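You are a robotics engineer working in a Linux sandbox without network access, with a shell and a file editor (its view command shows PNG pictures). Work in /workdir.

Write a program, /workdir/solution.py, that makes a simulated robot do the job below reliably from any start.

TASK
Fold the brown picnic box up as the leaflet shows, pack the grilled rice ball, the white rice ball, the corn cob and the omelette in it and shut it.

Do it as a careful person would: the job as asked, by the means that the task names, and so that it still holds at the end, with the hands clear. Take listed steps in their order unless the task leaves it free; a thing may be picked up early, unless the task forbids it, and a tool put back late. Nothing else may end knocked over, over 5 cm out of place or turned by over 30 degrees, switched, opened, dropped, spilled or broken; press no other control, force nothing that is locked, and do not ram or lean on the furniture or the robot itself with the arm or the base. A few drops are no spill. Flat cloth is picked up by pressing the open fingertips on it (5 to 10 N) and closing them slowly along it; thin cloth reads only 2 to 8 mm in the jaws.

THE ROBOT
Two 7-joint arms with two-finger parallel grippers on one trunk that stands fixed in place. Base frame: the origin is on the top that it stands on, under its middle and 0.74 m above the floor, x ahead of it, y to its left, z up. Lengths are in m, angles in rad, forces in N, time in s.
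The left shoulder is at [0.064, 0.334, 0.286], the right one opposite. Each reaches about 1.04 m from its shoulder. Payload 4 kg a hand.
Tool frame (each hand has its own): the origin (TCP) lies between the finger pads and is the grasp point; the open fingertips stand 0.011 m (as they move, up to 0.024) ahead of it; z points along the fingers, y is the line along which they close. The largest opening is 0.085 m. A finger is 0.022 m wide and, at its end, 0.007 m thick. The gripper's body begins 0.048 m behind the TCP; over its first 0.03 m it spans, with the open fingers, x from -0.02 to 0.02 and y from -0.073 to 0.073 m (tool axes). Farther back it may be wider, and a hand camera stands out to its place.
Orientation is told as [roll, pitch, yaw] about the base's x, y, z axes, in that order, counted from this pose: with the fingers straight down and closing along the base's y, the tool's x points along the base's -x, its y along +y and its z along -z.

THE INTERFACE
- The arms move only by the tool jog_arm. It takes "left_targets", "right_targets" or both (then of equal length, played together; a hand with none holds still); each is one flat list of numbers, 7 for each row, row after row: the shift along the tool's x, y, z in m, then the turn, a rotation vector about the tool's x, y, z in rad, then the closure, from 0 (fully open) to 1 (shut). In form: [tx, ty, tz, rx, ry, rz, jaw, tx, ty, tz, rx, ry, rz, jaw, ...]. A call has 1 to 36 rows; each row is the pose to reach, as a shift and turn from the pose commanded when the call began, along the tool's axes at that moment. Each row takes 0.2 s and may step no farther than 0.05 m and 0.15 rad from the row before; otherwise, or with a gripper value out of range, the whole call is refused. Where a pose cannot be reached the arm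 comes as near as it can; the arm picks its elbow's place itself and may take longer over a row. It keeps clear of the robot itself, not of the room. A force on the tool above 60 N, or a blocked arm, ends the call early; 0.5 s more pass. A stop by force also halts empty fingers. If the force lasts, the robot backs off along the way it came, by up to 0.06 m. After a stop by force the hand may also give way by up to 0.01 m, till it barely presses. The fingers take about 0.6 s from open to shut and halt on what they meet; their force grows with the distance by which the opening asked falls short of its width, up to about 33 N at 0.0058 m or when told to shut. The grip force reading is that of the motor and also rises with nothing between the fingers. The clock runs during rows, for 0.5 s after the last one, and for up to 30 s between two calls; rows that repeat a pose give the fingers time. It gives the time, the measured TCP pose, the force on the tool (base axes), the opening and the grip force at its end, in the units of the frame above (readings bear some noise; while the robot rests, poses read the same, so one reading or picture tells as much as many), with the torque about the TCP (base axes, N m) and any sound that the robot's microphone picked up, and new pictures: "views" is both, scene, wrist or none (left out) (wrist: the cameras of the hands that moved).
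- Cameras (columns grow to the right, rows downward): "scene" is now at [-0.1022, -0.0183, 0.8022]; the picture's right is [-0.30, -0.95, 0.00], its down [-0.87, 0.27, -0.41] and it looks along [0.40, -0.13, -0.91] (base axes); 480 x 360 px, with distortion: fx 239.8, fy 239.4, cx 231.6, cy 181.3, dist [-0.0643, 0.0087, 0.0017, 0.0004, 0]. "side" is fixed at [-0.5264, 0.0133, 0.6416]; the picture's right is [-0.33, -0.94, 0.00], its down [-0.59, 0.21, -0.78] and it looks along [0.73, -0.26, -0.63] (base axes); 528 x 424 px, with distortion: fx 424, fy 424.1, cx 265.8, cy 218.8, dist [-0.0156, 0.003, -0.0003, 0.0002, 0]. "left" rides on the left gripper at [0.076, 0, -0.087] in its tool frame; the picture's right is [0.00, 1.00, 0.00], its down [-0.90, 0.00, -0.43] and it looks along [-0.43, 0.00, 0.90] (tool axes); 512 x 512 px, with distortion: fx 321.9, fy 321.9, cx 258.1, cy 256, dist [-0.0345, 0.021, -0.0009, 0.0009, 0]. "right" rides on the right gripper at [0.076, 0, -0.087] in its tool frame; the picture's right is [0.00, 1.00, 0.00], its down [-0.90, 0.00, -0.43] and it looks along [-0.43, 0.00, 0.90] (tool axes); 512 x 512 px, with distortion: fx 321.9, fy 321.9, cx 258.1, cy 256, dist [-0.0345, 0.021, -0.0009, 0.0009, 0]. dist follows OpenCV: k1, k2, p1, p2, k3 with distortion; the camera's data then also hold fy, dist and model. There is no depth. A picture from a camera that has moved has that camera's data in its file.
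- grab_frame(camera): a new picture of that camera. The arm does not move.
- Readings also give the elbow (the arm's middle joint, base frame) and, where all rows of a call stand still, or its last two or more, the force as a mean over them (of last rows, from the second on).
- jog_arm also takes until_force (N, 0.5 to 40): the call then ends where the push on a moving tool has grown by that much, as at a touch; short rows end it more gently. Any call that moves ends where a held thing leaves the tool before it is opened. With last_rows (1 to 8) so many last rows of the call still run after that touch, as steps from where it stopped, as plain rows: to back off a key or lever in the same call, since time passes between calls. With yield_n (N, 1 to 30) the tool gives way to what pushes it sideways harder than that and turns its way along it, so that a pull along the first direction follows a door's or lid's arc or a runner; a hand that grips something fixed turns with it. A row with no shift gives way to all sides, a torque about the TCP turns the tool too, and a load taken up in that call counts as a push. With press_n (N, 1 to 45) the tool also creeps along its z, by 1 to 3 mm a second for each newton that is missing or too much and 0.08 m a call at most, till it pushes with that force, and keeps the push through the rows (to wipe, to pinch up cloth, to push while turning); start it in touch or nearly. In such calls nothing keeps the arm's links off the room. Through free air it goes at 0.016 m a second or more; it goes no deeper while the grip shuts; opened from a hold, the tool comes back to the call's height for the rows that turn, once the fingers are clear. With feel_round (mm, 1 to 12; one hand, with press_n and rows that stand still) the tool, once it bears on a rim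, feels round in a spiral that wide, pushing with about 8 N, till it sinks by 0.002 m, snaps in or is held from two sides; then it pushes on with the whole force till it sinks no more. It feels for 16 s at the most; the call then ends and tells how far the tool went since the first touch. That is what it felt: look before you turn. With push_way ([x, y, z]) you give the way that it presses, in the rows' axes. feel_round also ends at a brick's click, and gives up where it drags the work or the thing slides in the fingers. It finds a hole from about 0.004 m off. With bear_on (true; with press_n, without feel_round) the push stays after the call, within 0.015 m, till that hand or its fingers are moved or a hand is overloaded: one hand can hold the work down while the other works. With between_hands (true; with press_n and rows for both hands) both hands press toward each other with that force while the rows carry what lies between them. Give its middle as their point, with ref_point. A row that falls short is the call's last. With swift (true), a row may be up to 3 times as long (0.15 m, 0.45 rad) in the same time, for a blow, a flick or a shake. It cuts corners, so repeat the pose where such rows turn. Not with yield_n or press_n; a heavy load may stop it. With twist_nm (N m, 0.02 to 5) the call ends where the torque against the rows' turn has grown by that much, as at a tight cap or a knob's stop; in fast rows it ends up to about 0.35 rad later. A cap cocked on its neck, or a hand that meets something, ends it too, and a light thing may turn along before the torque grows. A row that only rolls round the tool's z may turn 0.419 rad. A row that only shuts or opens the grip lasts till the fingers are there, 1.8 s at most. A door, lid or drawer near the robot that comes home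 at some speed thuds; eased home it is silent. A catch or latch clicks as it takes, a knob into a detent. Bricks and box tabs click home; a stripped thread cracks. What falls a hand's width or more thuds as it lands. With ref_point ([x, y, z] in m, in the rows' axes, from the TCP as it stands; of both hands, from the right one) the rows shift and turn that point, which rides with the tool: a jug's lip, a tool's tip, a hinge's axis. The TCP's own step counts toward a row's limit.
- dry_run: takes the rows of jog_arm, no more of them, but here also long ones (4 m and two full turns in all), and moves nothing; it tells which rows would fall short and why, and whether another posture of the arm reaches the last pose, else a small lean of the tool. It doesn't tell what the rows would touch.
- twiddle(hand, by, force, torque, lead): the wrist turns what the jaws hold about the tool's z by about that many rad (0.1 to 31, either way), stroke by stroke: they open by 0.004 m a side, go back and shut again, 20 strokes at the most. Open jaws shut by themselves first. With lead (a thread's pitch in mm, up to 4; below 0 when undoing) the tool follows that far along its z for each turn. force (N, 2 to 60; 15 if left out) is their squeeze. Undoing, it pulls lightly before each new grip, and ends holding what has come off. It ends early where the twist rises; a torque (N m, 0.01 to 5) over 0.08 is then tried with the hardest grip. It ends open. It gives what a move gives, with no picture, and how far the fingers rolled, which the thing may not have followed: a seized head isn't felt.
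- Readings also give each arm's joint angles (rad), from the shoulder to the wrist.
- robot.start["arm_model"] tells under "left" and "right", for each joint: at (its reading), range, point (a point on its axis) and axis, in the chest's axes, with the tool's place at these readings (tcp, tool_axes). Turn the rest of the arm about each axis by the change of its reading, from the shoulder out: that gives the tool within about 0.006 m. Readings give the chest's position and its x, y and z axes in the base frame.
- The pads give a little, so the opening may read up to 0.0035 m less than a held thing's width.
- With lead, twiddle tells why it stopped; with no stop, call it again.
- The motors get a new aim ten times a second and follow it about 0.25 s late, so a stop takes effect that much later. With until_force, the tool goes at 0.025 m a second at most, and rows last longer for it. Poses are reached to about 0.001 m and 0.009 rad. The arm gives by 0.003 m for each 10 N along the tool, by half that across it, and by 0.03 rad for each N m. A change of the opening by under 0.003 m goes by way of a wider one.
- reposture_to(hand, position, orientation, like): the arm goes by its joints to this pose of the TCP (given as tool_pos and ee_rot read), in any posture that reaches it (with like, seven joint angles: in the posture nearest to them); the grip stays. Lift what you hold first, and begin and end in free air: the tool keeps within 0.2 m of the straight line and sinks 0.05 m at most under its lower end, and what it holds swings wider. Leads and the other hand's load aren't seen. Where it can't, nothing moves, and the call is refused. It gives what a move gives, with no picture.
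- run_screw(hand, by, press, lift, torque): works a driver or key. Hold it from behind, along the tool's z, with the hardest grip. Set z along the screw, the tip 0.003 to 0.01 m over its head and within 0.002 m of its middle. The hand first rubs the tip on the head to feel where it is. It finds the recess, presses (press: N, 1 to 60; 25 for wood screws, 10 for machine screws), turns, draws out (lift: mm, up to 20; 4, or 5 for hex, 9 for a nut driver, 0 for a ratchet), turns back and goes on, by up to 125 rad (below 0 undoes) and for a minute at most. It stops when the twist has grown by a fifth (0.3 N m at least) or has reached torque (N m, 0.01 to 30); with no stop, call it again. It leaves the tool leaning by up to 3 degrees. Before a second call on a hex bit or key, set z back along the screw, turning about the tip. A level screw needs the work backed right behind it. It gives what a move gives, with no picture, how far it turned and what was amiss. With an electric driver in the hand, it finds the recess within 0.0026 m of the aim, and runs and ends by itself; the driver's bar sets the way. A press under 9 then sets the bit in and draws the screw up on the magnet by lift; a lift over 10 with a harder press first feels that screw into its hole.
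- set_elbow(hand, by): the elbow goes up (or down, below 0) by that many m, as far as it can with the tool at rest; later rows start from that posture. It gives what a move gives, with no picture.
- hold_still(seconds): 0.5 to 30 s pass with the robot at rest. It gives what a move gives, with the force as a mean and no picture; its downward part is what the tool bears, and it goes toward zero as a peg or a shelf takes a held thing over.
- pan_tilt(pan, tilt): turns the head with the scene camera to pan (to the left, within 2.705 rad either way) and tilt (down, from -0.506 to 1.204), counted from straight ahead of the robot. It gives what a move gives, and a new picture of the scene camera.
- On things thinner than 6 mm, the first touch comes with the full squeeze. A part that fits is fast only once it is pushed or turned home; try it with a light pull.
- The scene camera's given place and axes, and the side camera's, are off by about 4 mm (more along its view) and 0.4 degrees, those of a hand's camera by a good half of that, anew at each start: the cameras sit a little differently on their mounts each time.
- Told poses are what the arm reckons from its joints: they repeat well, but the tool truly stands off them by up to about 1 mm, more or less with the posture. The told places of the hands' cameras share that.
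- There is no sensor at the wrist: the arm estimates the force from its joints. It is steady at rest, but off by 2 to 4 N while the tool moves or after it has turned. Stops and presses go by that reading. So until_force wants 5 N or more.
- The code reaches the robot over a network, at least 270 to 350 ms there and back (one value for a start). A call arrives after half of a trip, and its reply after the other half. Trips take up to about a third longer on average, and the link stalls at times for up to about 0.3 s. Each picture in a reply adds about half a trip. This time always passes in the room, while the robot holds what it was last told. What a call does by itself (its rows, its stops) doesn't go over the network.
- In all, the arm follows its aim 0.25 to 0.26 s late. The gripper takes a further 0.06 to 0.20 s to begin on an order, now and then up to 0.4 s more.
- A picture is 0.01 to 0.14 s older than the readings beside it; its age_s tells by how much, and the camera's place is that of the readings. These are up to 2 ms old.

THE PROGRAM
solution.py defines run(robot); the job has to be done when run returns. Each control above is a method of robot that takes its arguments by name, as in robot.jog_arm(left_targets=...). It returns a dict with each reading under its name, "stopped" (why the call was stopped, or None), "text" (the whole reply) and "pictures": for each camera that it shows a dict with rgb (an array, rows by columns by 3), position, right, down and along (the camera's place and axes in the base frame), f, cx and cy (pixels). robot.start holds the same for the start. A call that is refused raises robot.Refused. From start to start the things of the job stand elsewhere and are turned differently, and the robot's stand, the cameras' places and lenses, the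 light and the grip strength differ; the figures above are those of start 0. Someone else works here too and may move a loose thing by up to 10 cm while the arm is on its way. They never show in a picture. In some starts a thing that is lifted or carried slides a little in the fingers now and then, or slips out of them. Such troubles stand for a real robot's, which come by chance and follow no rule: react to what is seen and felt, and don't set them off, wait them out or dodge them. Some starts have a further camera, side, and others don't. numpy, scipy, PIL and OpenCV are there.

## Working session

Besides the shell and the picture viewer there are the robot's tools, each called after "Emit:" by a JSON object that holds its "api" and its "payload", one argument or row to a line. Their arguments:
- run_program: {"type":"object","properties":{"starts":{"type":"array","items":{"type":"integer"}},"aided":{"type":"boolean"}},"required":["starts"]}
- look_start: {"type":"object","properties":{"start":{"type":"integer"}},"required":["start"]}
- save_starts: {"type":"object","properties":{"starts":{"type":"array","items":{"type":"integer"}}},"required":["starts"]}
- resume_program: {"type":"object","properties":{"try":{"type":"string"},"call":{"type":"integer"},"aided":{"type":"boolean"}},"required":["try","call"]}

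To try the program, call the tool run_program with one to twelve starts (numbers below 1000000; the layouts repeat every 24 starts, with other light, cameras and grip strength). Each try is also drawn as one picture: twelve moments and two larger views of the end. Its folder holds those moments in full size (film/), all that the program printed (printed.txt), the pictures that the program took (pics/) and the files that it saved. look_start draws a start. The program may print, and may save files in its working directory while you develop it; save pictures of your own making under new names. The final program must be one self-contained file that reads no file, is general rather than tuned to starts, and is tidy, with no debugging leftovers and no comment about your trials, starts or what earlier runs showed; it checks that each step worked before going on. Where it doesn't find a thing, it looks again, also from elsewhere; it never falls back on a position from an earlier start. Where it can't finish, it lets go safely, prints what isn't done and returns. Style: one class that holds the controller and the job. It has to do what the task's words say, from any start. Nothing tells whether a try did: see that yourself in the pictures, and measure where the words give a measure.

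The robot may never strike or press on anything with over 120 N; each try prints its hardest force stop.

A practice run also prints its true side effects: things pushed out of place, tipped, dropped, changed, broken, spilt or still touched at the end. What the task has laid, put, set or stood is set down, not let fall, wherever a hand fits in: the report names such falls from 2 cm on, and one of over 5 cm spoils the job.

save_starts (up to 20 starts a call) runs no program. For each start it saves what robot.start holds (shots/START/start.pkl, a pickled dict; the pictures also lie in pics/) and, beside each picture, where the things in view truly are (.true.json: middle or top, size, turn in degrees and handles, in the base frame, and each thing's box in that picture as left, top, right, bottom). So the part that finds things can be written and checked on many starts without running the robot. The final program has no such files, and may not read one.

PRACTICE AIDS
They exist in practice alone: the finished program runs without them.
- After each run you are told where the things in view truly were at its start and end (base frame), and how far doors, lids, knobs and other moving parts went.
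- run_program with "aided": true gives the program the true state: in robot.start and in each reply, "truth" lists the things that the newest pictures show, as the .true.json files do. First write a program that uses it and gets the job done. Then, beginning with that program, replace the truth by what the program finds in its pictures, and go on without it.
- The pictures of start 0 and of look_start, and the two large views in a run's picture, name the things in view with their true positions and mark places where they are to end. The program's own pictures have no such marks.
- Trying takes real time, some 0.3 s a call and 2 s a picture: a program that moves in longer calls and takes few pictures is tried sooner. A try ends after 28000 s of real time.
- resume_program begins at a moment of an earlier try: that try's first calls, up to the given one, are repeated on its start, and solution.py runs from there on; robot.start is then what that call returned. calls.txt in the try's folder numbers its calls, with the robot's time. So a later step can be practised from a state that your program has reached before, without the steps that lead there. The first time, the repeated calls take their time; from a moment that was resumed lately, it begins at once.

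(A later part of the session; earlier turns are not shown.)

```bash
cd /workdir && cat src/d_look.py src/dev.py
```

```text
    # ---------------------------------------------------------------- looking

    def view(self, reading, name):
        robot = np.concatenate([self.present_spheres(hand) for hand in HANDS] + [self.columns(), POST])
        return make_view(name, reading["pictures"][name], robot)

    def corrected(self, views):
        return [nudged(view, self.errors[CAMERAS.index(view.name)]) for view in views]

    def past_leaflet(self, views):
        return [masked(view, [placed(self.leaflet, LEAFLET_CORNERS)]) for view in views]

    def past_box(self, views):
        shapes = [placed(frame, panel.outline) for frame, panel in zip(box_frames(self.box, self.angles), PANELS.values())]
        return [masked(view, shapes) for view in views]

    def camera(self, name):
        return self.head if name == "scene" else self.tool(name) @ self.mounts[name]

    def turn_head(self, pan, tilt):
        self.reading = self.robot.pan_tilt(pan=float(np.clip(pan, -2.7, 2.7)), tilt=float(min(tilt, 1.2)))
        self.head = camera_frame(self.reading["pictures"]["scene"])
        return self.view(self.reading, "scene")

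    def look(self, points, cameras=CAMERAS):
        """Views from those of the cameras that have some of the points before them; the head is turned to them."""
        views = []
        for name in cameras:
            local = placed(np.linalg.inv(self.camera(name)), points)
            in_field = (np.abs(local[:, :2]).max(1) < 0.78 * local[:, 2]) & (local[:, 2] < 0.6)
            if name == "scene" and unit(local.mean(0))[2] < 0.94:
                x, y, z = points.mean(0) - self.head[:3, 3]
                views.append(self.turn_head(np.arctan2(y, x), np.arctan2(-z, np.hypot(x, y))))
            elif name == "scene" or in_field.mean() > 0.05:
                views.append(self.view(self.robot.grab_frame(camera=name), name))
        return views

    def look_closely(self, target, distance, hands=HANDS):
        """Bring a hand's camera over the target, to a place from which it was not seen lately, and give its view."""
        moves = []
        for hand in hands:
            strokes, mount = [], self.mounts[hand]
            for axes, _ in leaning_attitudes((0, 18, 35), range(0, 360, 30)):
                along = axes @ mount[:3, 2]
                eye = target - along * distance
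                sight = np.insert(np.linspace(eye, target, 12)[:-3], 3, 0, axis=1)
                free = min(sphere_gap(sight, self.columns()), block_gap(sight, self.surroundings(False)))
                if -along[2] > 0.8 and all(np.linalg.norm(eye - seen) > 0.3 * distance for seen in self.eyes[-3:]):
                    strokes.append(Stroke(pose(eye - axes @ mount[:3, 3], axes)[None], np.array([MAX_OPENING]), [1],
                                          3 * (1 + along[2]) + 20 * max(0.07 - free, 0)))
            moves += self.moves(strokes, np.eye(4), [hand])[:40:10]
        for move in sorted(moves, key=lambda move: move.cost):
            with contextlib.suppress(NoWay):
                self.reach(move)
                self.eyes.append(self.camera(move.hand)[:3, 3])
                return self.look(target[None], [move.hand])
        return []

    def blind_spot(self, views):
        """A spot of the table, most likely amid a large part that none of the views shows."""
        cells = placed(self.table, np.stack(np.meshgrid(*np.linspace(-TABLE_HALF, TABLE_HALF, 40).T, 0), -1)[:, :, 0])
        seen = sum(sampled(view.shades, pixels(view, cells))[..., 3] for view in self.past_leaflet(views)) > 0
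        free = block_gap(np.insert(cells, 3, 0, axis=-1)[:, :, None], self.loose_things(False)) > 0.02
        odds = ndimage.gaussian_filter(free * (1.0 - seen), 3, mode="constant").ravel() ** 4 + 1e-12
        return self.random.choice(cells.reshape(-1, 3), p=odds / odds.sum())

    # ---------------------------------------------------------------- finding things

    def survey(self):
        """Look all round, then closely, and find the table and everything on it."""
        if self.table is not None:
            self.withdraw()
        aside = self.random.uniform(-.3, .3)
        views = [self.turn_head(pan + aside, 1.15) for pan in (-2.25, -.75, .75, 2.25)]
        self.find_table(self.corrected(views))
        views += self.find_box(views)
        self.leaflet = search(self.corrected(views), PATTERNS["leaflet"], self.leaflet, (.02, .02, 4), (.005, .005, 1)).frame
        views += self.find_board(views)
        for name in FOODS:
            if name in self.pending:
                views += self.find_food(name, views)

    def find_table(self, views):
        """Find the table and the leaflet, which faces away from the counter."""
        table = search(views, PATTERNS["table"], np.eye(4), (.64, .64, 90), (.04, .04, 5))
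        leaflet = search(views, PATTERNS["leaflet"], table.frame, (*TABLE_HALF, 180), (.025, .025, 9))
        if table.match < 0.4 or leaflet.match < 0.33:
            raise Trouble("the table and the leaflet cannot be made out")
        self.table = table.frame @ flat_pose(0, 0, 180 * (table.frame[:, 0] @ leaflet.frame[:, 1] < 0))
        self.leaflet = leaflet.frame

    def find_box(self, views):
        """Find the box anywhere on the table and measure it with the hands' cameras; returns the new views."""
        found = search(self.past_leaflet(self.corrected(views)), box_pattern(EZ, self.angles), self.table,
                       (*TABLE_HALF, 180), (.025, .025, 7.5))
        middle = EY * np.percentile(card_points([self.angles])[:, 1], (0, 100)).mean()
        guesses = [found.frame, found.frame @ pose(2 * middle, turn(EZ, 180))] + [self.box] * (self.box is not None)
        if self.box is None:
            self.box = found.frame
        close = [view for hand in HANDS for view in self.look_closely(placed(found.frame, middle), 0.42, [hand])]
        self.measure_box(LOOSE, close + views, guesses)
        return close

    def find_board(self, views):
        """Find the serving board, looking into blind spots if need be; returns the new views."""
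        new, target = [], None
        for _ in range(8):
            seen = self.past_box(self.past_leaflet(self.corrected(views + new)))
            found = search(seen, PATTERNS["board"], self.table, (*TABLE_HALF, 90), (.02, .02, 10))
            likely = found.match > 0.5 and found.share > 0.4
            if likely and target is not None and np.linalg.norm(target - found.frame[:3, 3]) < 0.08:
                self.board = found.frame
                return new
            target = found.frame[:3, 3] if likely else self.blind_spot(views + new)
            new += self.look_closely(target, 0.36)
        raise Trouble("the serving board cannot be found")

    def spot_food(self, name, views, guess, span):
        """The best find of a food within the span (x, y) of a guessed frame, standing on the board or lower."""
        for span in (span, (.016, .016)):
            found = search(self.corrected(views), PATTERNS[name], guess, (*span, FOOD_TURNS[name]), (.008, .008, 20))
            on_board = np.all(np.abs(place_of(np.linalg.inv(self.board) @ found.frame)[:2]) < BOARD[:2])
            in_box = np.all(np.abs(place_of(np.linalg.inv(self.box) @ found.frame)[:2]) < 0.085)
            guess = pose(EZ * (BOARD[2] if on_board else CARD * in_box)) @ flat_pose(*place_of(found.frame))
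        return found

    def note_food(self, name, views, guess, span):
        """Note where a food is if the views show it well, and tell whether they do; one inside the box is packed."""
        found = self.spot_food(name, views, guess, span) if views else None
        if not found or found.match < FOOD_MATCH or found.share < 0.6:
            return False
        food = self.foods[name] = Food(found.frame, SHAPES[name][:, :2], SHAPES[name][0, 2])
        in_box = np.linalg.inv(self.box) @ food.frame
        if "back" not in self.pending and np.all(np.abs(placed(in_box, SHAPES[name])[:, :2] - [0, .002]) < ROOM_HALF):
            self.packed[name] = self.foods.pop(name)._replace(frame=in_box)
            self.pending.remove(name)
        return True

    def find_food(self, name, views):
        """Find a food anywhere on the table with a hand's camera; returns the new views."""
        close, far = ([view for view in views if (view.name == "scene") == kind] for kind in (False, True))
        new, guess = [], pose(EZ * BOARD[2]) @ self.table
        for attempt in range(10):
            if self.note_food(name, close + new, pose(EZ * BOARD[2]) @ self.board, BOARD[:2]) or self.note_food(name, new[-1:] or close, guess, TABLE_HALF):
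                return new
            places = [self.board, self.box] if attempt else [self.spot_food(name, far, guess, TABLE_HALF).frame]
            new += self.look_closely(places[attempt - 1][:3, 3] if attempt < 3 else self.blind_spot(close + new), 0.36)
        raise Trouble(f"the {name} cannot be found")

    # ---------------------------------------------------------------- measuring the box

    def fitted_box(self, views, angles, slack, guesses):
        """The best fit of the box at a guessed place, or at one near by that its outline in a view suggests."""
        fits = [fit_box(views, guess, angles, self.errors, self.trust, slack) for guess in guesses]
        for guess, view in itertools.product(guesses, self.corrected(views[:3])):
            pattern = box_pattern(placed(np.linalg.inv(guess), view.frame[:3, 3]), angles)
            found = search([view], pattern, guess, (.11, .11, 28), (.012, .012, 4))
            if found.match > 0.4 and all(apart(found.frame, fit.box, (.003, .003, 1.5)) for fit in fits):
                fits.append(fit_box(views, found.frame, angles, self.errors, self.trust, LOOSE))
        return max(fits, key=lambda fit: fit.score + (fit is fits[0]) * (25 if slack is FIRM else 5))

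    def fitted_creases(self, views, fit, chain):
        """The best fit with this chain of creases in any state, and by how much it beats unlike states."""
        seen = [nudged(view, fit.errors[CAMERAS.index(view.name)]) for view in views]
        fits = [fit._replace(score=fit.score + 6)] + [fit_box(views, fit.box, angles, self.errors, self.trust, LOOSE)
                                                      for angles in likely_angles(seen, fit.box, fit.angles, chain)]
        best = max(fits, key=lambda fit: fit.score)
        return best, best.score - max((fit.score for fit in fits if np.abs(
            slopes_of(fit.angles, chain) - slopes_of(best.angles, chain)).max() > 15), default=0)

    def measure_box(self, slack, views=None, guesses=None):
        """Measure the place of the box, and the creases of a fold just tried; if they stand right, it is done."""
        name = self.tried
        angles, chains = (recipe(name, self.angles).result, crease_chains(name)) if name else (self.angles, [])
        points = placed(self.box, card_points([angles]))
        views = self.past_leaflet(views or self.look(points))
        for attempt in range(4):
            fit, leads = self.fitted_box(views, angles, slack, guesses or [self.box]), []
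            for chain in chains:
                fit, lead = self.fitted_creases(views, fit, chain)
                leads.append(lead)
            settled = not name or (leads[0] > 5 or attempt > 1) and (stands_right(name, fit.angles) or attempt)
            if settled and fit.match > 0.5 and np.all(fit.doubt < BOX_DOUBT * (1 + attempt)):
                break
            if self.holder or attempt == 3:
                raise Trouble("the box cannot be made out")
            panel = PANELS[name or "floor"]
            target = placed(fit.box @ panel_frames(angles)[name or "floor"], panel.outline.mean(0))
            views = self.past_leaflet(self.look_closely(target, 0.33)) + views
        self.box, self.tried = fit.box, None
        self.angles = {**angles, **{crease: fit.angles[crease] for chain in chains for crease in sum(chain, ())}}
        if slack is LOOSE and fit.match > 0.6:
            self.errors, self.trust = fit.errors, fit.trust
        if name and stands_right(name, self.angles):
            self.pending.remove(name)
        elif name == "front" and not stands_right("inner", self.angles):
            self.pending.insert(0, "inner")


import pickle, time, copy, sys, base64
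np.set_printoptions(precision=3, suppress=True, linewidth=200)
TN = {'front wall': 'front', 'wall top': 'ridge', 'inner wall': 'inner', 'back wall': 'back', 'lid flap': 'flap',
      'left lid wing': 'left wing', 'right lid wing': 'right wing'}
LAY = LAYOUTS_HERE
def true_state(things):
    T = {t['name']: t for t in things}
    ang = {TN.get(n[17:], n[17:]): t['now'] for n, t in T.items() if 'now' in t and n.startswith('brown')}
    b = T.get('brown picnic box')
    if b is None: return None, ang, T
    A, B = [[0, 0]], [b['centre'][:2]]
    for n, t in T.items():
        k = TN.get(n[17:], n[17:])
        if 'pivot' in t and k in PANELS:
            p = PANELS[k].parent; ok = True
            while p != 'floor': ok &= p in ang; p = PANELS[p].parent
            if ok and 'wing' not in k:
                A.append(placed(panel_frames(ang)[PANELS[k].parent], PANELS[k].hinge)[:2]); B.append(t['pivot'][:2])
    A, B = np.array(A, float), np.array(B); yaw = b['yaw']
    if len(A) > 2:
        a, c = A - A.mean(0), B - B.mean(0)
        yaw = np.degrees(np.arctan2((a[:, 0] * c[:, 1] - a[:, 1] * c[:, 0]).sum(), (a * c).sum()))
    c = B.mean(0) - turn(EZ, yaw)[:2, :2] @ A.mean(0)
    if 'back' not in ang and 'lid' in ang:
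        p = placed(np.linalg.inv(flat_pose(*c, yaw)), T['brown picnic box lid']['pivot']); ang['back'] = np.degrees(np.arctan2(p[2] - .0016, p[1] - .0866))
    return flat_pose(*c, yaw), ang, T
def short(ang): return ' '.join(f"{''.join(w[0] for w in k.split()) if ' ' in k else k}={v:.0f}" for k, v in sorted(ang.items()) if abs(v) > 1)
def fp(b): return f"({b[0,3]*1000:.1f},{b[1,3]*1000:.1f},{yaw_of(b):.1f})"
ARM = ARM_HERE
def true_food(name, t):
    a = np.radians(np.arange(0, 360, 10)); ring = np.stack([np.cos(a), np.sin(a)], 1)
    if 'rice' in name:
        o = np.concatenate([ring * .0095 + .0208 * np.array([np.cos(b), np.sin(b)]) for b in np.radians([90, 210, 330])])
        o = cv2.convexHull(o.astype(np.float32))[:, 0].astype(float)
    elif 'corn' in name: o = ring * .0235
    else: o = np.array([[-1, -1], [1, -1], [1, 1], [-1, 1]]) * [.026, .017]
    return Food(pose((*t['centre'][:2], t['foot_top_z'][0]), turn(EZ, t['yaw'])) @ pose((0, -.0045 * ('rice' in name), 0)), o, t['foot_top_z'][1] - t['foot_top_z'][0])
class Tap:
    def __init__(s, r): s.r, s.n, s.start, s.Refused, s.heard, s.trace = r, 0, r.start, r.Refused, [], []
    def __getattr__(s, k):
        f = getattr(s.r, k)
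        def g(**a):
            s.n += 1; fr, who = sys._getframe(1), []
            while fr: who.append(fr.f_code.co_name); me = fr.f_locals.get('self') if len(who) == 1 else me; fr = fr.f_back
            s.trace.append(dict(n=s.n, k=k, a=a, who=who[:5], aim=dict(getattr(me, 'aim', {})), box=getattr(me, 'box', None))); out = f(**a)
            s.trace[-1].update(out={x: v for x, v in out.items() if x not in ('pictures', 'truth', 'text')}, text=out.get('text', '')[:500], true=true_state(out.get('truth', []))[:2])
            s.heard += [f"{s.n}:{out['text'][out['text'].index('heard'):][:40].splitlines()[0]}"] if 'heard' in out['text'] else []
            s.heard += [f"{s.n}:STOP {out['stopped'].split(':')[-1][:40]}"] if out.get('stopped') else []
            return out
        return g
def abbr(n): return ''.join(w[0] for w in n.split()) if ' ' in n else n[:5]
def off(a, b, sym=360):
    e = place_of(np.linalg.inv(b) @ a); return f"({e[0]*1000:.0f},{e[1]*1000:.0f},{(e[2] + sym / 2) % sym - sym / 2:.1f})"
class Dev(PicnicPacker):
    def __init__(self, robot):
        if 'arm_model' not in robot.start: robot.start['arm_model'] = ARM
        for c in CAMERAS:
            if c not in robot.start.setdefault('pictures', {}): robot.start['pictures'].update(robot.grab_frame(camera=c)['pictures'])
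        super().__init__(robot)
    def layout(self, i):
        L = LAY[i % 24]
        self.table, self.leaflet, self.board, self.box = (flat_pose(*L[k]) for k in ('table', 'leaflet', 'board', 'box'))
    def describe(self, m):
        R = self.box[:3, :3].T @ m.stroke.poses[1][:3, :3]; p = placed(np.linalg.inv(self.box) @ m.stroke.poses[1], [0, 0, .024]) * 1000
        return f"{m.hand[0]}({p[0]:.0f},{p[1]:.0f})z({R[0,2]:.1f},{R[1,2]:.1f})x({R[0,0]:.1f},{R[1,0]:.1f})"
STATE = 'table leaflet board box angles foods packed pending tried errors trust'.split()
class Logged(Dev):
    """the real program, with a log (log.txt) that compares its beliefs with the truth when that is given"""
    stepwise = {}; step = None
    def __init__(self, robot):
        super().__init__(Tap(robot)); self.things = []; self.record = []; self.batch = []; self.t0 = time.time(); self.lines = []; self.states = {}
    def log(self, text):
        self.lines.append(' '.join([f"#{self.robot.n}", text] + self.robot.heard)); self.robot.heard.clear()
    def view(self, reply, name):
        self.things += reply.get('truth', []); pic = dict(reply['pictures'][name]); pic['rgb'] = cv2.imencode('.png', pic['rgb'])[1]
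        self.batch.append(dict(name=name, pic=pic, joints={h: self.joints(h) for h in HANDS}, opening=dict(self.opening), call=self.robot.n))
        return super().view(reply, name)
    def state(self): return copy.deepcopy({k: {n: tuple(f) for n, f in getattr(self, k).items()} if k in ('foods', 'packed') else getattr(self, k) for k in STATE})
    def digest(self, what, before):
        box, ang, T = true_state(self.things)
        if self.batch: self.record.append(dict(what=what, views=self.batch, T=T, box=box, ang=ang, angles={**self.angles, **ang}, before=before, after=self.state(), step=self.step))
        self.things, self.batch = [], []; self.T = {**getattr(self, 'T', {}), **T}
        return box, ang
    def fitted_box(self, views, *a):
        f = super().fitted_box(views, *a); self.fits.append(f"{''.join(v.name[0] for v in views)} m{f.match:.2f} s{f.score:.0f} d{f.doubt[:2].max() * 1000:.1f}"); return f
    def fitted_creases(self, views, fit, chain):
        f, lead = super().fitted_creases(views, fit, chain); self.fits[-1] += f" [{','.join('%.0f' % x for x in slopes_of(f.angles, chain))} m{f.match:.2f} l{lead:.0f}]"; return f, lead
    def measure_box(self, slack, *a):
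        before, self.fits = self.state(), []
        try: super().measure_box(slack, *a)
        finally:
            box, ang = self.digest('check' if before['tried'] else 'measure', before); n = before['tried']
            self.log(f"  r{len(self.record) - 1} {'FIRM' if slack is FIRM else 'loose'} {' / '.join(self.fits)} moved{off(self.box, before['box'])}" + (f" err{off(self.box, box)} " if box is not None else ' ')
                     + short({k: v for k, v in ang.items() if abs(v - self.angles.get(k, 0)) > 7 or n and k in sum(crease_chains(n)[0], ())}))
    def note_food(self, name, views, *a):
        before = self.state(); self.spotted = None; ok = super().note_food(name, views, *a); self.digest('food', before); f = self.spotted
        if f: self.log(f"  r{len(self.record) - 1} {abbr(name)} {'ok' if ok else 'NO'} m{f.match:.2f} sh{f.share:.2f} z{f.frame[2, 3] * 1000:.0f}" + (f" err{off(f.frame, true_food(name, self.T[name]).frame, 2 * FOOD_TURNS[name] or 1e-3)} tilt {self.T[name].get('tilt')}" if name in self.T else '')
                       + (f" in{fp(self.packed[name].frame)}" if name in self.packed else ''))
        return ok
    def spot_food(self, *a): self.spotted = super().spot_food(*a); return self.spotted
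    def survey(self):
        self.log('SURVEY'); super().survey(); T = self.T
        self.log(f"  table{fp(self.table)} leaflet{fp(self.leaflet)} board{fp(self.board)} " + (f"errs {off(self.leaflet, flat_pose(*T['leaflet']['centre'][:2], T['leaflet']['yaw']) @ pose((0, -.0965, 0)))}" if 'leaflet' in T else '')
                 + (f" {off(self.board, flat_pose(*T['pale serving board']['centre'][:2], T['pale serving board']['yaw']), 180)}" if 'pale serving board' in T else ''))
    def check_grip(self, name, move):
        self.log(f"  w{self.reading[move.hand + '_gripper_width'] * 1000:.1f}/{move.stroke.openings[2] * 1000:.1f} g{self.reading[move.hand + '_grip_force']:.0f}"); super().check_grip(name, move)
    def choose(self, names):
        self.states[self.robot.n] = self.state(); self.step = None; n, p = super().choose(names); self.step = n; self.states[self.robot.n] = self.state()
        self.log(f"{abbr(n).upper()} {p.cost:.1f} {self.describe(p.work)} {self.describe(p.hold) if p.hold else ''} at{fp(self.box)} t{time.time() - self.t0:.0f}"); return n, p
    def shift_box(self, way):
        self.log(f"SHIFT {len(way)} to {fp(flat_pose(*way[-1]))} t{time.time() - self.t0:.0f}"); super().shift_box(way)
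    def free_hands(self): self.log(f"TROUBLE {sys.exc_info()[1]}"); super().free_hands()
    def play(self, move, first=1, last=None, shift=np.eye(4)):
        n = len(move.stroke.poses)
        if self.step not in self.stepwise or n < 5: return super().play(move, first, last, shift)
        for k in range(n)[first:last]:
            super().play(move, k, k + 1, shift)
            if k < self.stepwise[self.step]: continue
            h = move.hand; box, ang, _ = true_state(sum((self.robot.grab_frame(camera=c)['truth'] for c in CAMERAS), [])); box = self.box if box is None else box
            T = np.linalg.inv(box) @ self.tool(h); w = self.reading[h + '_gripper_width']; last_ang = getattr(self, 'last_ang', {})
            print(' ', k, ((T[:3, 3] + T[:3, 2] * tip_reach(min(w, .085))) * 1000).round(0), 'F', *((box[:3, :3].T @ self.force(x)).round(0) for x in (h, OTHER[h])), 'w%.1f g%.0f' % (w * 1000, self.reading[h + '_grip_force']),
                  fp(np.linalg.inv(self.box) @ box), short({a: v for a, v in ang.items() if abs(v - last_ang.get(a, 0)) > 1.5})); self.last_ang = {**last_ang, **ang}
    def restore(self, text):
        self.__dict__.update(pickle.loads(base64.b64decode(text))); self.T = {}
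        self.foods, self.packed = ({n: Food(*f) for n, f in d.items()} for d in (self.foods, self.packed))
        def once(): del self.survey
        self.survey = once
    def do_job(self):
        try: super().do_job(); self.log(f'END real {time.time() - self.t0:.0f}'); print(self.lines[-1])
        finally:
            open('log.txt', 'w').write('\n'.join(self.lines) + '\n'); pickle.dump(self.states, open('states.pkl', 'wb')); pickle.dump(self.robot.trace, open('trace.pkl', 'wb'))
            pickle.dump(dict(record=self.record, start={k: v for k, v in self.robot.start.items() if k != 'pictures'}, mounts=self.mounts), open('looks.pkl', 'wb'))
```

```bash
cd /workdir && cat src/e_job.py
```

```text
    # ---------------------------------------------------------------- choosing the next step

    def fold_plan(self, how, box):
        """The best way to follow a recipe with the box in this place, or None."""
        if self.box_room(box[:2, 3], yaw_of(box), how.swept) < MARGIN:
            return None
        works, plans = self.moves(how.works, box), []
        spots = placed(np.linalg.inv(self.table) @ box, [hold.poses[-1][:3, 3] for hold in how.holds])
        borne = np.flatnonzero((np.abs(spots[:, :2]) < TABLE_HALF - 0.03).all(1))
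        for hand in HANDS:
            own = [move for move in works if move.hand == hand]
            sample = [how.holds[i] for i in self.random.permutation(borne)[:500]]
            holds = own and self.moves(sample, box, [OTHER[hand]])
            if holds:
                plans.append(self.pair(own, holds, box[:3, :3] @ how.along, how.joined))
        return min(filter(None, plans), key=lambda plan: plan.cost, default=None)

    def pack_plan(self, name, box):
        """The best way to take a food to a free corner of the box in this place, or None."""
        food = self.foods[name]
        others = ([food_block(other) for key, other in self.foods.items() if key != name]
                  + [food_block(other, box) for other in self.packed.values()]
                  + panel_blocks(box, self.angles, list(PANELS)[1:]))
        goals = np.array([box @ pose(slot, turn(EZ, yaw)) for slot in SLOTS for yaw in range(0, 360, 30) if all(
            np.linalg.norm(other.frame[:3, 3] - slot) > .055 for other in self.packed.values())])
        best = None
        for lean in LEANS if len(goals) else ():
            if best and best.cost < (lean / 40) ** 2 + 0.3:
                break
            strokes = []
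            for grip in food_grips(food, lean):
                taking = block_gap(hand_spheres(food.frame @ grip.poses[1], grip.openings[1]), others)
                if taking > 0 and self.moves([grip], food.frame, with_board=False):
                    leaving = block_gap(hand_spheres(goals @ grip.poses[2], grip.openings[2] + .013), others)
                    tight = 60 * (max(.012 - taking, 0) + np.maximum(.008 - leaving, 0))
                    strokes += [packing(grip._replace(penalty=grip.penalty + tight[i]), food.frame, goals[i], bulge)
                                for i in np.argsort(tight + self.random.random(len(goals)) / 5)[:8] if leaving[i] > 0
                                for bulge in (0, -.25, .25, -.55, .55)]
            strokes = [s for s in strokes if block_gap(hand_spheres(s.poses[3:11], s.openings[3]), others).min() > .012]
            for move in self.moves(strokes, np.eye(4), with_board=False)[:1]:
                if not best or move.cost < best.cost:
                    best = Plan(move.cost, move, None)
        return best

    def plans(self, recipes, box):
        """The plans for those of the steps that can be done with the box in this place."""
        plans = {name: self.fold_plan(how, box) if how else self.pack_plan(name, box) for name, how in recipes.items()}
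        return {name: plan for name, plan in plans.items() if plan}

    def choose(self, names):
        """The easiest of these steps and its plan; the box is first shifted if that makes them easier."""
        recipes = {name: None if name in FOODS else recipe(name, self.angles) for name in names}
        self.chart_table()
        plans = self.plans(recipes, self.box)
        for shifts in range(4):
            if any(plan.cost < EASY_COST + shifts for plan in plans.values()):
                break
            way = self.way_to_better_place(recipes, worth(plans))
            if way is None:
                break
            self.shift_box(way)
            plans = self.plans(recipes, self.box)
        if not plans:
            raise Trouble("the hands cannot get at the " + " or the ".join(names))
        return min(plans.items(), key=lambda item: item[1].cost)

    # ---------------------------------------------------------------- shifting the box

    def ways_for_box(self):
        """Chains of places (x, y, yaw) along which the box can slide, with their costs; cheap ones tend to come first.

        A fingertip can draw the flat blank along, but cannot turn it.
        """
        here, points = place_of(self.box), card_points([self.angles])
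        middle = (36, 36, 45)
        places = here + (np.stack(np.indices((73, 73, 90)), -1) - middle) * LATTICE
        on_table = (np.abs((places[:, :, 0, :2] - self.table[:2, 3]) @ self.table[:2, :2]) < TABLE_HALF).all(-1)
        on_table[0], on_table[:, 0] = False, False

        def room_for(local):
            room = np.full(places.shape[:3], -1.0)
            room[on_table] = np.stack([self.box_room(places[on_table, 0, :2], yaw, local)
                                       for yaw in places[0, 0, :, 2]], -1)
            return room

        room = room_for(np.concatenate([points, FLOOR_FEET]))
        steps = np.linalg.norm((places - here) / LATTICE, axis=-1)
        # Flat card passes under the robot's feet, but is better kept from them; the floor must not end under one.
        tolls = LATTICE[0] * np.where(room_for(points[::2] + EZ) > 0, 1.0, 2.0)
        tolls[room < np.minimum(room[middle] - 0.003 + 0.002 * steps, BOX_MARGIN)] = np.inf
        if not self.walls():
            tolls[:, :, np.arange(90) != middle[2]] = np.inf
        costs, before = cheapest_ways(tolls, middle)
        floor = np.concatenate([along_outline(PANELS["floor"].outline * share, .04) for share in (1, .4)])
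        goals = np.flatnonzero(np.isfinite(costs) & (room_for(floor + EZ).ravel() > 0) & (costs > 0))
        for goal in goals[np.argsort((costs[goals] + 0.05) ** 2 * self.random.random(len(goals)))]:
            cells = [goal]
            while before[cells[-1]] >= 0:
                cells.append(before[cells[-1]])
            way = places.reshape(-1, 3)[cells[::-1]]
            way[:, 2] = np.unwrap(way[:, 2], period=360)
            yield costs[goal], np.concatenate([way[:-1:2], way[-1:]])

    def way_to_better_place(self, recipes, present_worth):
        """The places along which to shift the box so that the steps become easier, or None."""
        found = []
        for count, (cost, way) in enumerate(itertools.islice(self.ways_for_box(), 4000)):
            if count > 40 and len(found) >= 8 or count > (150 if present_worth else 500) and (found or present_worth):
                break
            gain = worth(self.plans(recipes, flat_pose(*way[-1]))) - present_worth - 0.3
            if gain > 0 and self.can_shift(way):
                found.append((gain - cost, way))
        return max(found, key=lambda item: item[0])[1] if found else None

    def walls(self):
        """The walls by which the box can be held."""
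        return [name for name in SIDES + ("front",) if name not in self.pending]

    def shifting_move(self, way):
        """A move that takes the box as far along the way as one grip can, and the rest of the way."""
        grips = [grip for wall in self.walls() for grip in wall_grips(wall, self.angles)]
        grips = grips or clear_of_card(press_strokes([(0, .015, 0)]), [self.angles])
        box = flat_pose(*way[0])
        shifts = [np.linalg.inv(box) @ flat_pose(*place) for place in way[1:None if self.walls() else 5]]
        while shifts:
            moves = self.moves([carrying(grip, shifts) for grip in grips], box)
            if moves:
                return moves[0], way[len(shifts):]
            shifts = shifts[:len(shifts) * 2 // 3]
        return None, way

    def can_shift(self, way):
        move, rest = self.shifting_move(way)
        return move is not None and (len(rest) == 1 or self.can_shift(rest))

    def shift_box(self, way):
        """Slide the box along the way, by a wall or, while it is flat, under a fingertip."""
        while len(way) > 1 and not apart(self.box, flat_pose(*way[0]), (.04, .04, 5)):
            move, way = self.shifting_move(np.concatenate([[place_near(self.box, way[0])], way[1:]]))
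            if move is None:
                return
            planned = self.box
            self.reach(move)
            self.take_hold(move, DRAG_FORCE)
            pressed = self.aim[move.hand] @ np.linalg.inv(move.stroke.poses[1])
            self.play(move, first=2 + bool(self.walls()), last=-2, shift=pressed)
            self.set_opening(move.hand, move.stroke.openings[-1])
            self.play(move, first=-1)
            self.box, self.holder = flat_pose(*way[0]) @ np.linalg.inv(planned) @ self.box, None
            self.measure_box(FIRM if self.walls() else LOOSE)

    # ---------------------------------------------------------------- the steps

    def box_shift(self):
        """Measure by how much the box stands off the place for which the moves were planned."""
        planned = self.box
        self.measure_box(FIRM)
        if apart(planned, self.box, (.008, .008, 3)):
            raise Amiss("the box is not where it was")
        return self.box @ np.linalg.inv(planned)

    def press_down(self, hand, force):
        """Press the fingertips, which touch the card, down with about this force."""
        for _ in range(4):
            missing = force - self.force(hand)[2]
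            if abs(missing) < 0.12 * force:
                return
            self.jog(hand, [pose(-EZ * missing * ARM_GIVE[2]) @ self.aim[hand]] * 2, rows=2)

    def bear_on(self, hand, push, unloaded):
        """Make the fingertips, which touch the card, push on it with about this force vector."""
        axes = self.aim[hand][:3, :3]
        for _ in range(4):
            missing = push + self.force(hand) - unloaded
            if np.linalg.norm(missing) < 4:
                return
            self.jog(hand, [pose(axes @ (ARM_GIVE * (missing @ axes))) @ self.aim[hand]] * 2, rows=2)

    def take_hold(self, hold, force):
        """Pinch a wall of the box or press on its card with this force; returns the box's shift from its planned place."""
        hand, contact = hold.hand, hold.stroke.poses[1]
        self.holder = hand
        if hold.stroke.openings[0]:
            self.descend(hand, contact)
            self.set_opening(hand, 0)
        else:
            unloaded = self.force(hand)
            self.descend(hand, pose(EZ * 0.004) @ contact)
            self.jog(hand, [contact], rows=2)
            lever = WRIST_LEVER * np.linalg.norm(contact[:2, 2])
            self.bear_on(hand, -EZ * min(force, WRIST_TORQUE / (lever + 1e-3)), unloaded)
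        return self.box_shift()

    def crease(self, plan, shift):
        """Fold a panel right over and keep it pressed there till the crease has set."""
        self.play(plan.work, last=16, shift=shift)
        self.press_down(plan.work.hand, CREASE_FORCE)
        self.reading = self.robot.hold_still(seconds=DWELL)
        self.play(plan.work, first=16, shift=shift)

    def turn_ear(self, plan, shift):
        self.play(plan.work, shift=shift)

    def roll_front(self, plan, shift):
        self.play(plan.work, last=-2, shift=shift)
        self.reading = self.robot.hold_still(seconds=DWELL)
        self.play(plan.work, first=-2, shift=shift)

    def tuck_front(self, plan, shift):
        work = plan.work
        self.play(work, last=5, shift=shift)
        for key in range(5, len(work.joints) - 1):
            try:
                self.play(work, key, key + 1, shift)
            except Trouble as trouble:
                # When the wall gives way between the fingers, the robot takes that for a lost grip.
                if "left the tool" not in str(trouble):
                    raise
                self.play(work, key, key + 1, shift)
            width = self.reading[work.hand + "_gripper_width"]
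            if width > .036 and self.reading[work.hand + "_grip_force"] > 18 or width > .015 > work.stroke.openings[key]:
                self.set_opening(work.hand, MAX_OPENING)
                raise Trouble("the inner wall is caught across the fingers")
        self.press_down(work.hand, TAB_FORCE)
        self.play(work, first=-1, shift=shift)

    def raise_back(self, plan, shift):
        self.play(plan.work, last=10, shift=shift)
        self.reading = self.robot.hold_still(seconds=DWELL)
        self.play(plan.work, first=10, last=-2, shift=shift)
        self.set_opening(plan.work.hand, plan.work.stroke.openings[-1])
        self.play(plan.work, first=-1, shift=shift)

    def shut_lid(self, plan, shift):
        work, hold = plan.work, plan.hold
        self.play(work, last=10, shift=shift)
        self.set_opening(hold.hand, 0)
        self.holder = work.hand
        self.travel({hold.hand: hold.joints[0]})
        self.play(hold, last=2, shift=shift)
        self.holder = hold.hand
        self.play(work, first=10, last=14, shift=shift)
        self.jog(work.hand, [shift @ work.stroke.poses[14]], rows=5, partner=[shift @ hold.stroke.poses[2]])
        self.jog(work.hand, [shift @ work.stroke.poses[15]], rows=5, partner=[shift @ hold.stroke.poses[3]])
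        self.play(work, first=16, shift=shift)
        self.reading = self.robot.hold_still(seconds=2 * DWELL)

    def lift(self, hand):
        """Ease the hand off what it presses on, and raise it clear."""
        rise = max(HOVER + .04 - self.aim[hand][2, 3], .05)
        self.jog(hand, [pose(EZ * height) @ self.aim[hand] for height in (0.012, rise)], rows=3)

    def fold(self, name, plan):
        """Fold a panel as planned and see that it stays."""
        action = {"inner": self.roll_front, "front": self.tuck_front, "back": self.raise_back, "lid": self.shut_lid,
                  **dict.fromkeys(EARS, self.turn_ear)}.get(name, self.crease)
        if name == "lid":
            self.reach(plan.work)
            shift = self.box_shift()
        else:
            self.reach(plan.hold, plan.work)
            shift = self.take_hold(plan.hold, HOLD_FORCE)
        self.tried = name
        action(plan, shift)
        self.set_opening(self.holder, plan.hold.stroke.openings[0])
        self.lift(self.holder)
        self.holder = None
        self.measure_box(LOOSE)
        if name in self.pending:
            raise Amiss(f"the {name} has not stayed folded")

    def pack(self, name, plan):
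        """Take a food from where it lies and set it down in the box."""
        move, planned = plan.work, self.foods[name].frame
        hand, (poses, openings, rows, _) = move.hand, move.stroke
        self.reach(move)
        for height in (0.035, 0):
            if not self.note_food(name, self.look(planned[None, :3, 3], [hand]), planned, (.11, .11)):
                raise Trouble(f"the {name} is not to be seen where it was")
            if apart(planned, self.foods[name].frame, (.006, .006, 12)):
                raise Amiss(f"the {name} is not where it was")
            shift = self.foods[name].frame @ np.linalg.inv(planned)
            self.descend(hand, pose(EZ * height) @ shift @ poses[1])
        self.play(move, first=2, last=3, shift=shift)
        self.check_grip(name, move)
        try:
            self.play(move, first=3, last=4, shift=shift)
            self.play(move, first=4, last=-3)
            self.check_grip(name, move)
            self.descend(hand, pose(EZ * 0.014) @ poses[-3])
        except Trouble:
            self.put_back(move)
            raise
        self.jog(hand, poses[-3:-2], rows=3, until_force=TOUCH_FORCE)
        self.set_opening(hand, openings[-1])
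        self.play(move, first=-1)
        self.measure_box(FIRM)
        goal = poses[-3] @ np.linalg.inv(poses[1]) @ planned
        if not self.note_food(name, self.look(goal[None, :3, 3], [hand]), goal, (.03, .03)) or name in self.pending:
            raise Trouble(f"the {name} is not to be seen in the box")

    def gripping(self, move):
        return self.reading[move.hand + "_gripper_width"] > move.stroke.openings[2] + 0.0008

    def check_grip(self, name, move):
        if not self.gripping(move):
            raise Trouble(f"the {name} is not in the fingers")

    def put_back(self, move):
        """Carry a food that is still in the fingers back along its way and set it down where it was taken."""
        self.reading = self.robot.hold_still(seconds=1)
        if self.gripping(move):
            way = move.stroke.poses[3:-3]
            nearest = np.linalg.norm(way[:, :2, 3] - self.tool(move.hand)[:2, 3], axis=1).argmin()
            self.jog(move.hand, way[nearest::-1], rows=3)
            self.jog(move.hand, move.stroke.poses[1:2], rows=3, until_force=TOUCH_FORCE)

    def free_hands(self):
        """Let go with both hands and raise them, the holding one last."""
        for hand in sorted(HANDS, key=lambda hand: hand == self.holder):
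            self.jog(hand, [pose(EZ * 0.002) @ self.tool(hand)], rows=3)
            if self.tool(hand)[2, 3] < 0.3:
                self.set_opening(hand, min(self.opening[hand] + 0.016, MAX_OPENING))
                self.lift(hand)
        self.holder = None

    def withdraw(self):
        for hand in sorted(HANDS, key=lambda hand: -self.tool(hand)[2, 3]):
            with contextlib.suppress(Trouble):
                self.travel({hand: self.rest_posture(hand)})

    def stage(self):
        return next(stage for stage in STAGES if self.pending[0] in stage)

    def do_step(self):
        name, plan = self.choose([name for name in self.stage() if name in self.pending])
        (self.pack if name in FOODS else self.fold)(name, plan)

    def do_job(self):
        setbacks, sure = Counter(), False
        while self.pending:
            stage = self.stage()
            try:
                (self.do_step if sure else self.survey)()
                sure = True
            except (Trouble, self.robot.Refused) as trouble:
                self.free_hands()
                setbacks[stage] += 1
                sure = isinstance(trouble, Amiss)
                if setbacks[stage] > MAX_SETBACKS + len(stage):
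                    print(f"Stopped: {trouble}. Not done: {', '.join(self.pending)}.")
                    break
                print(f"Trying again: {trouble}.")
        self.withdraw()


def run(robot):
    PicnicPacker(robot).do_job()
```

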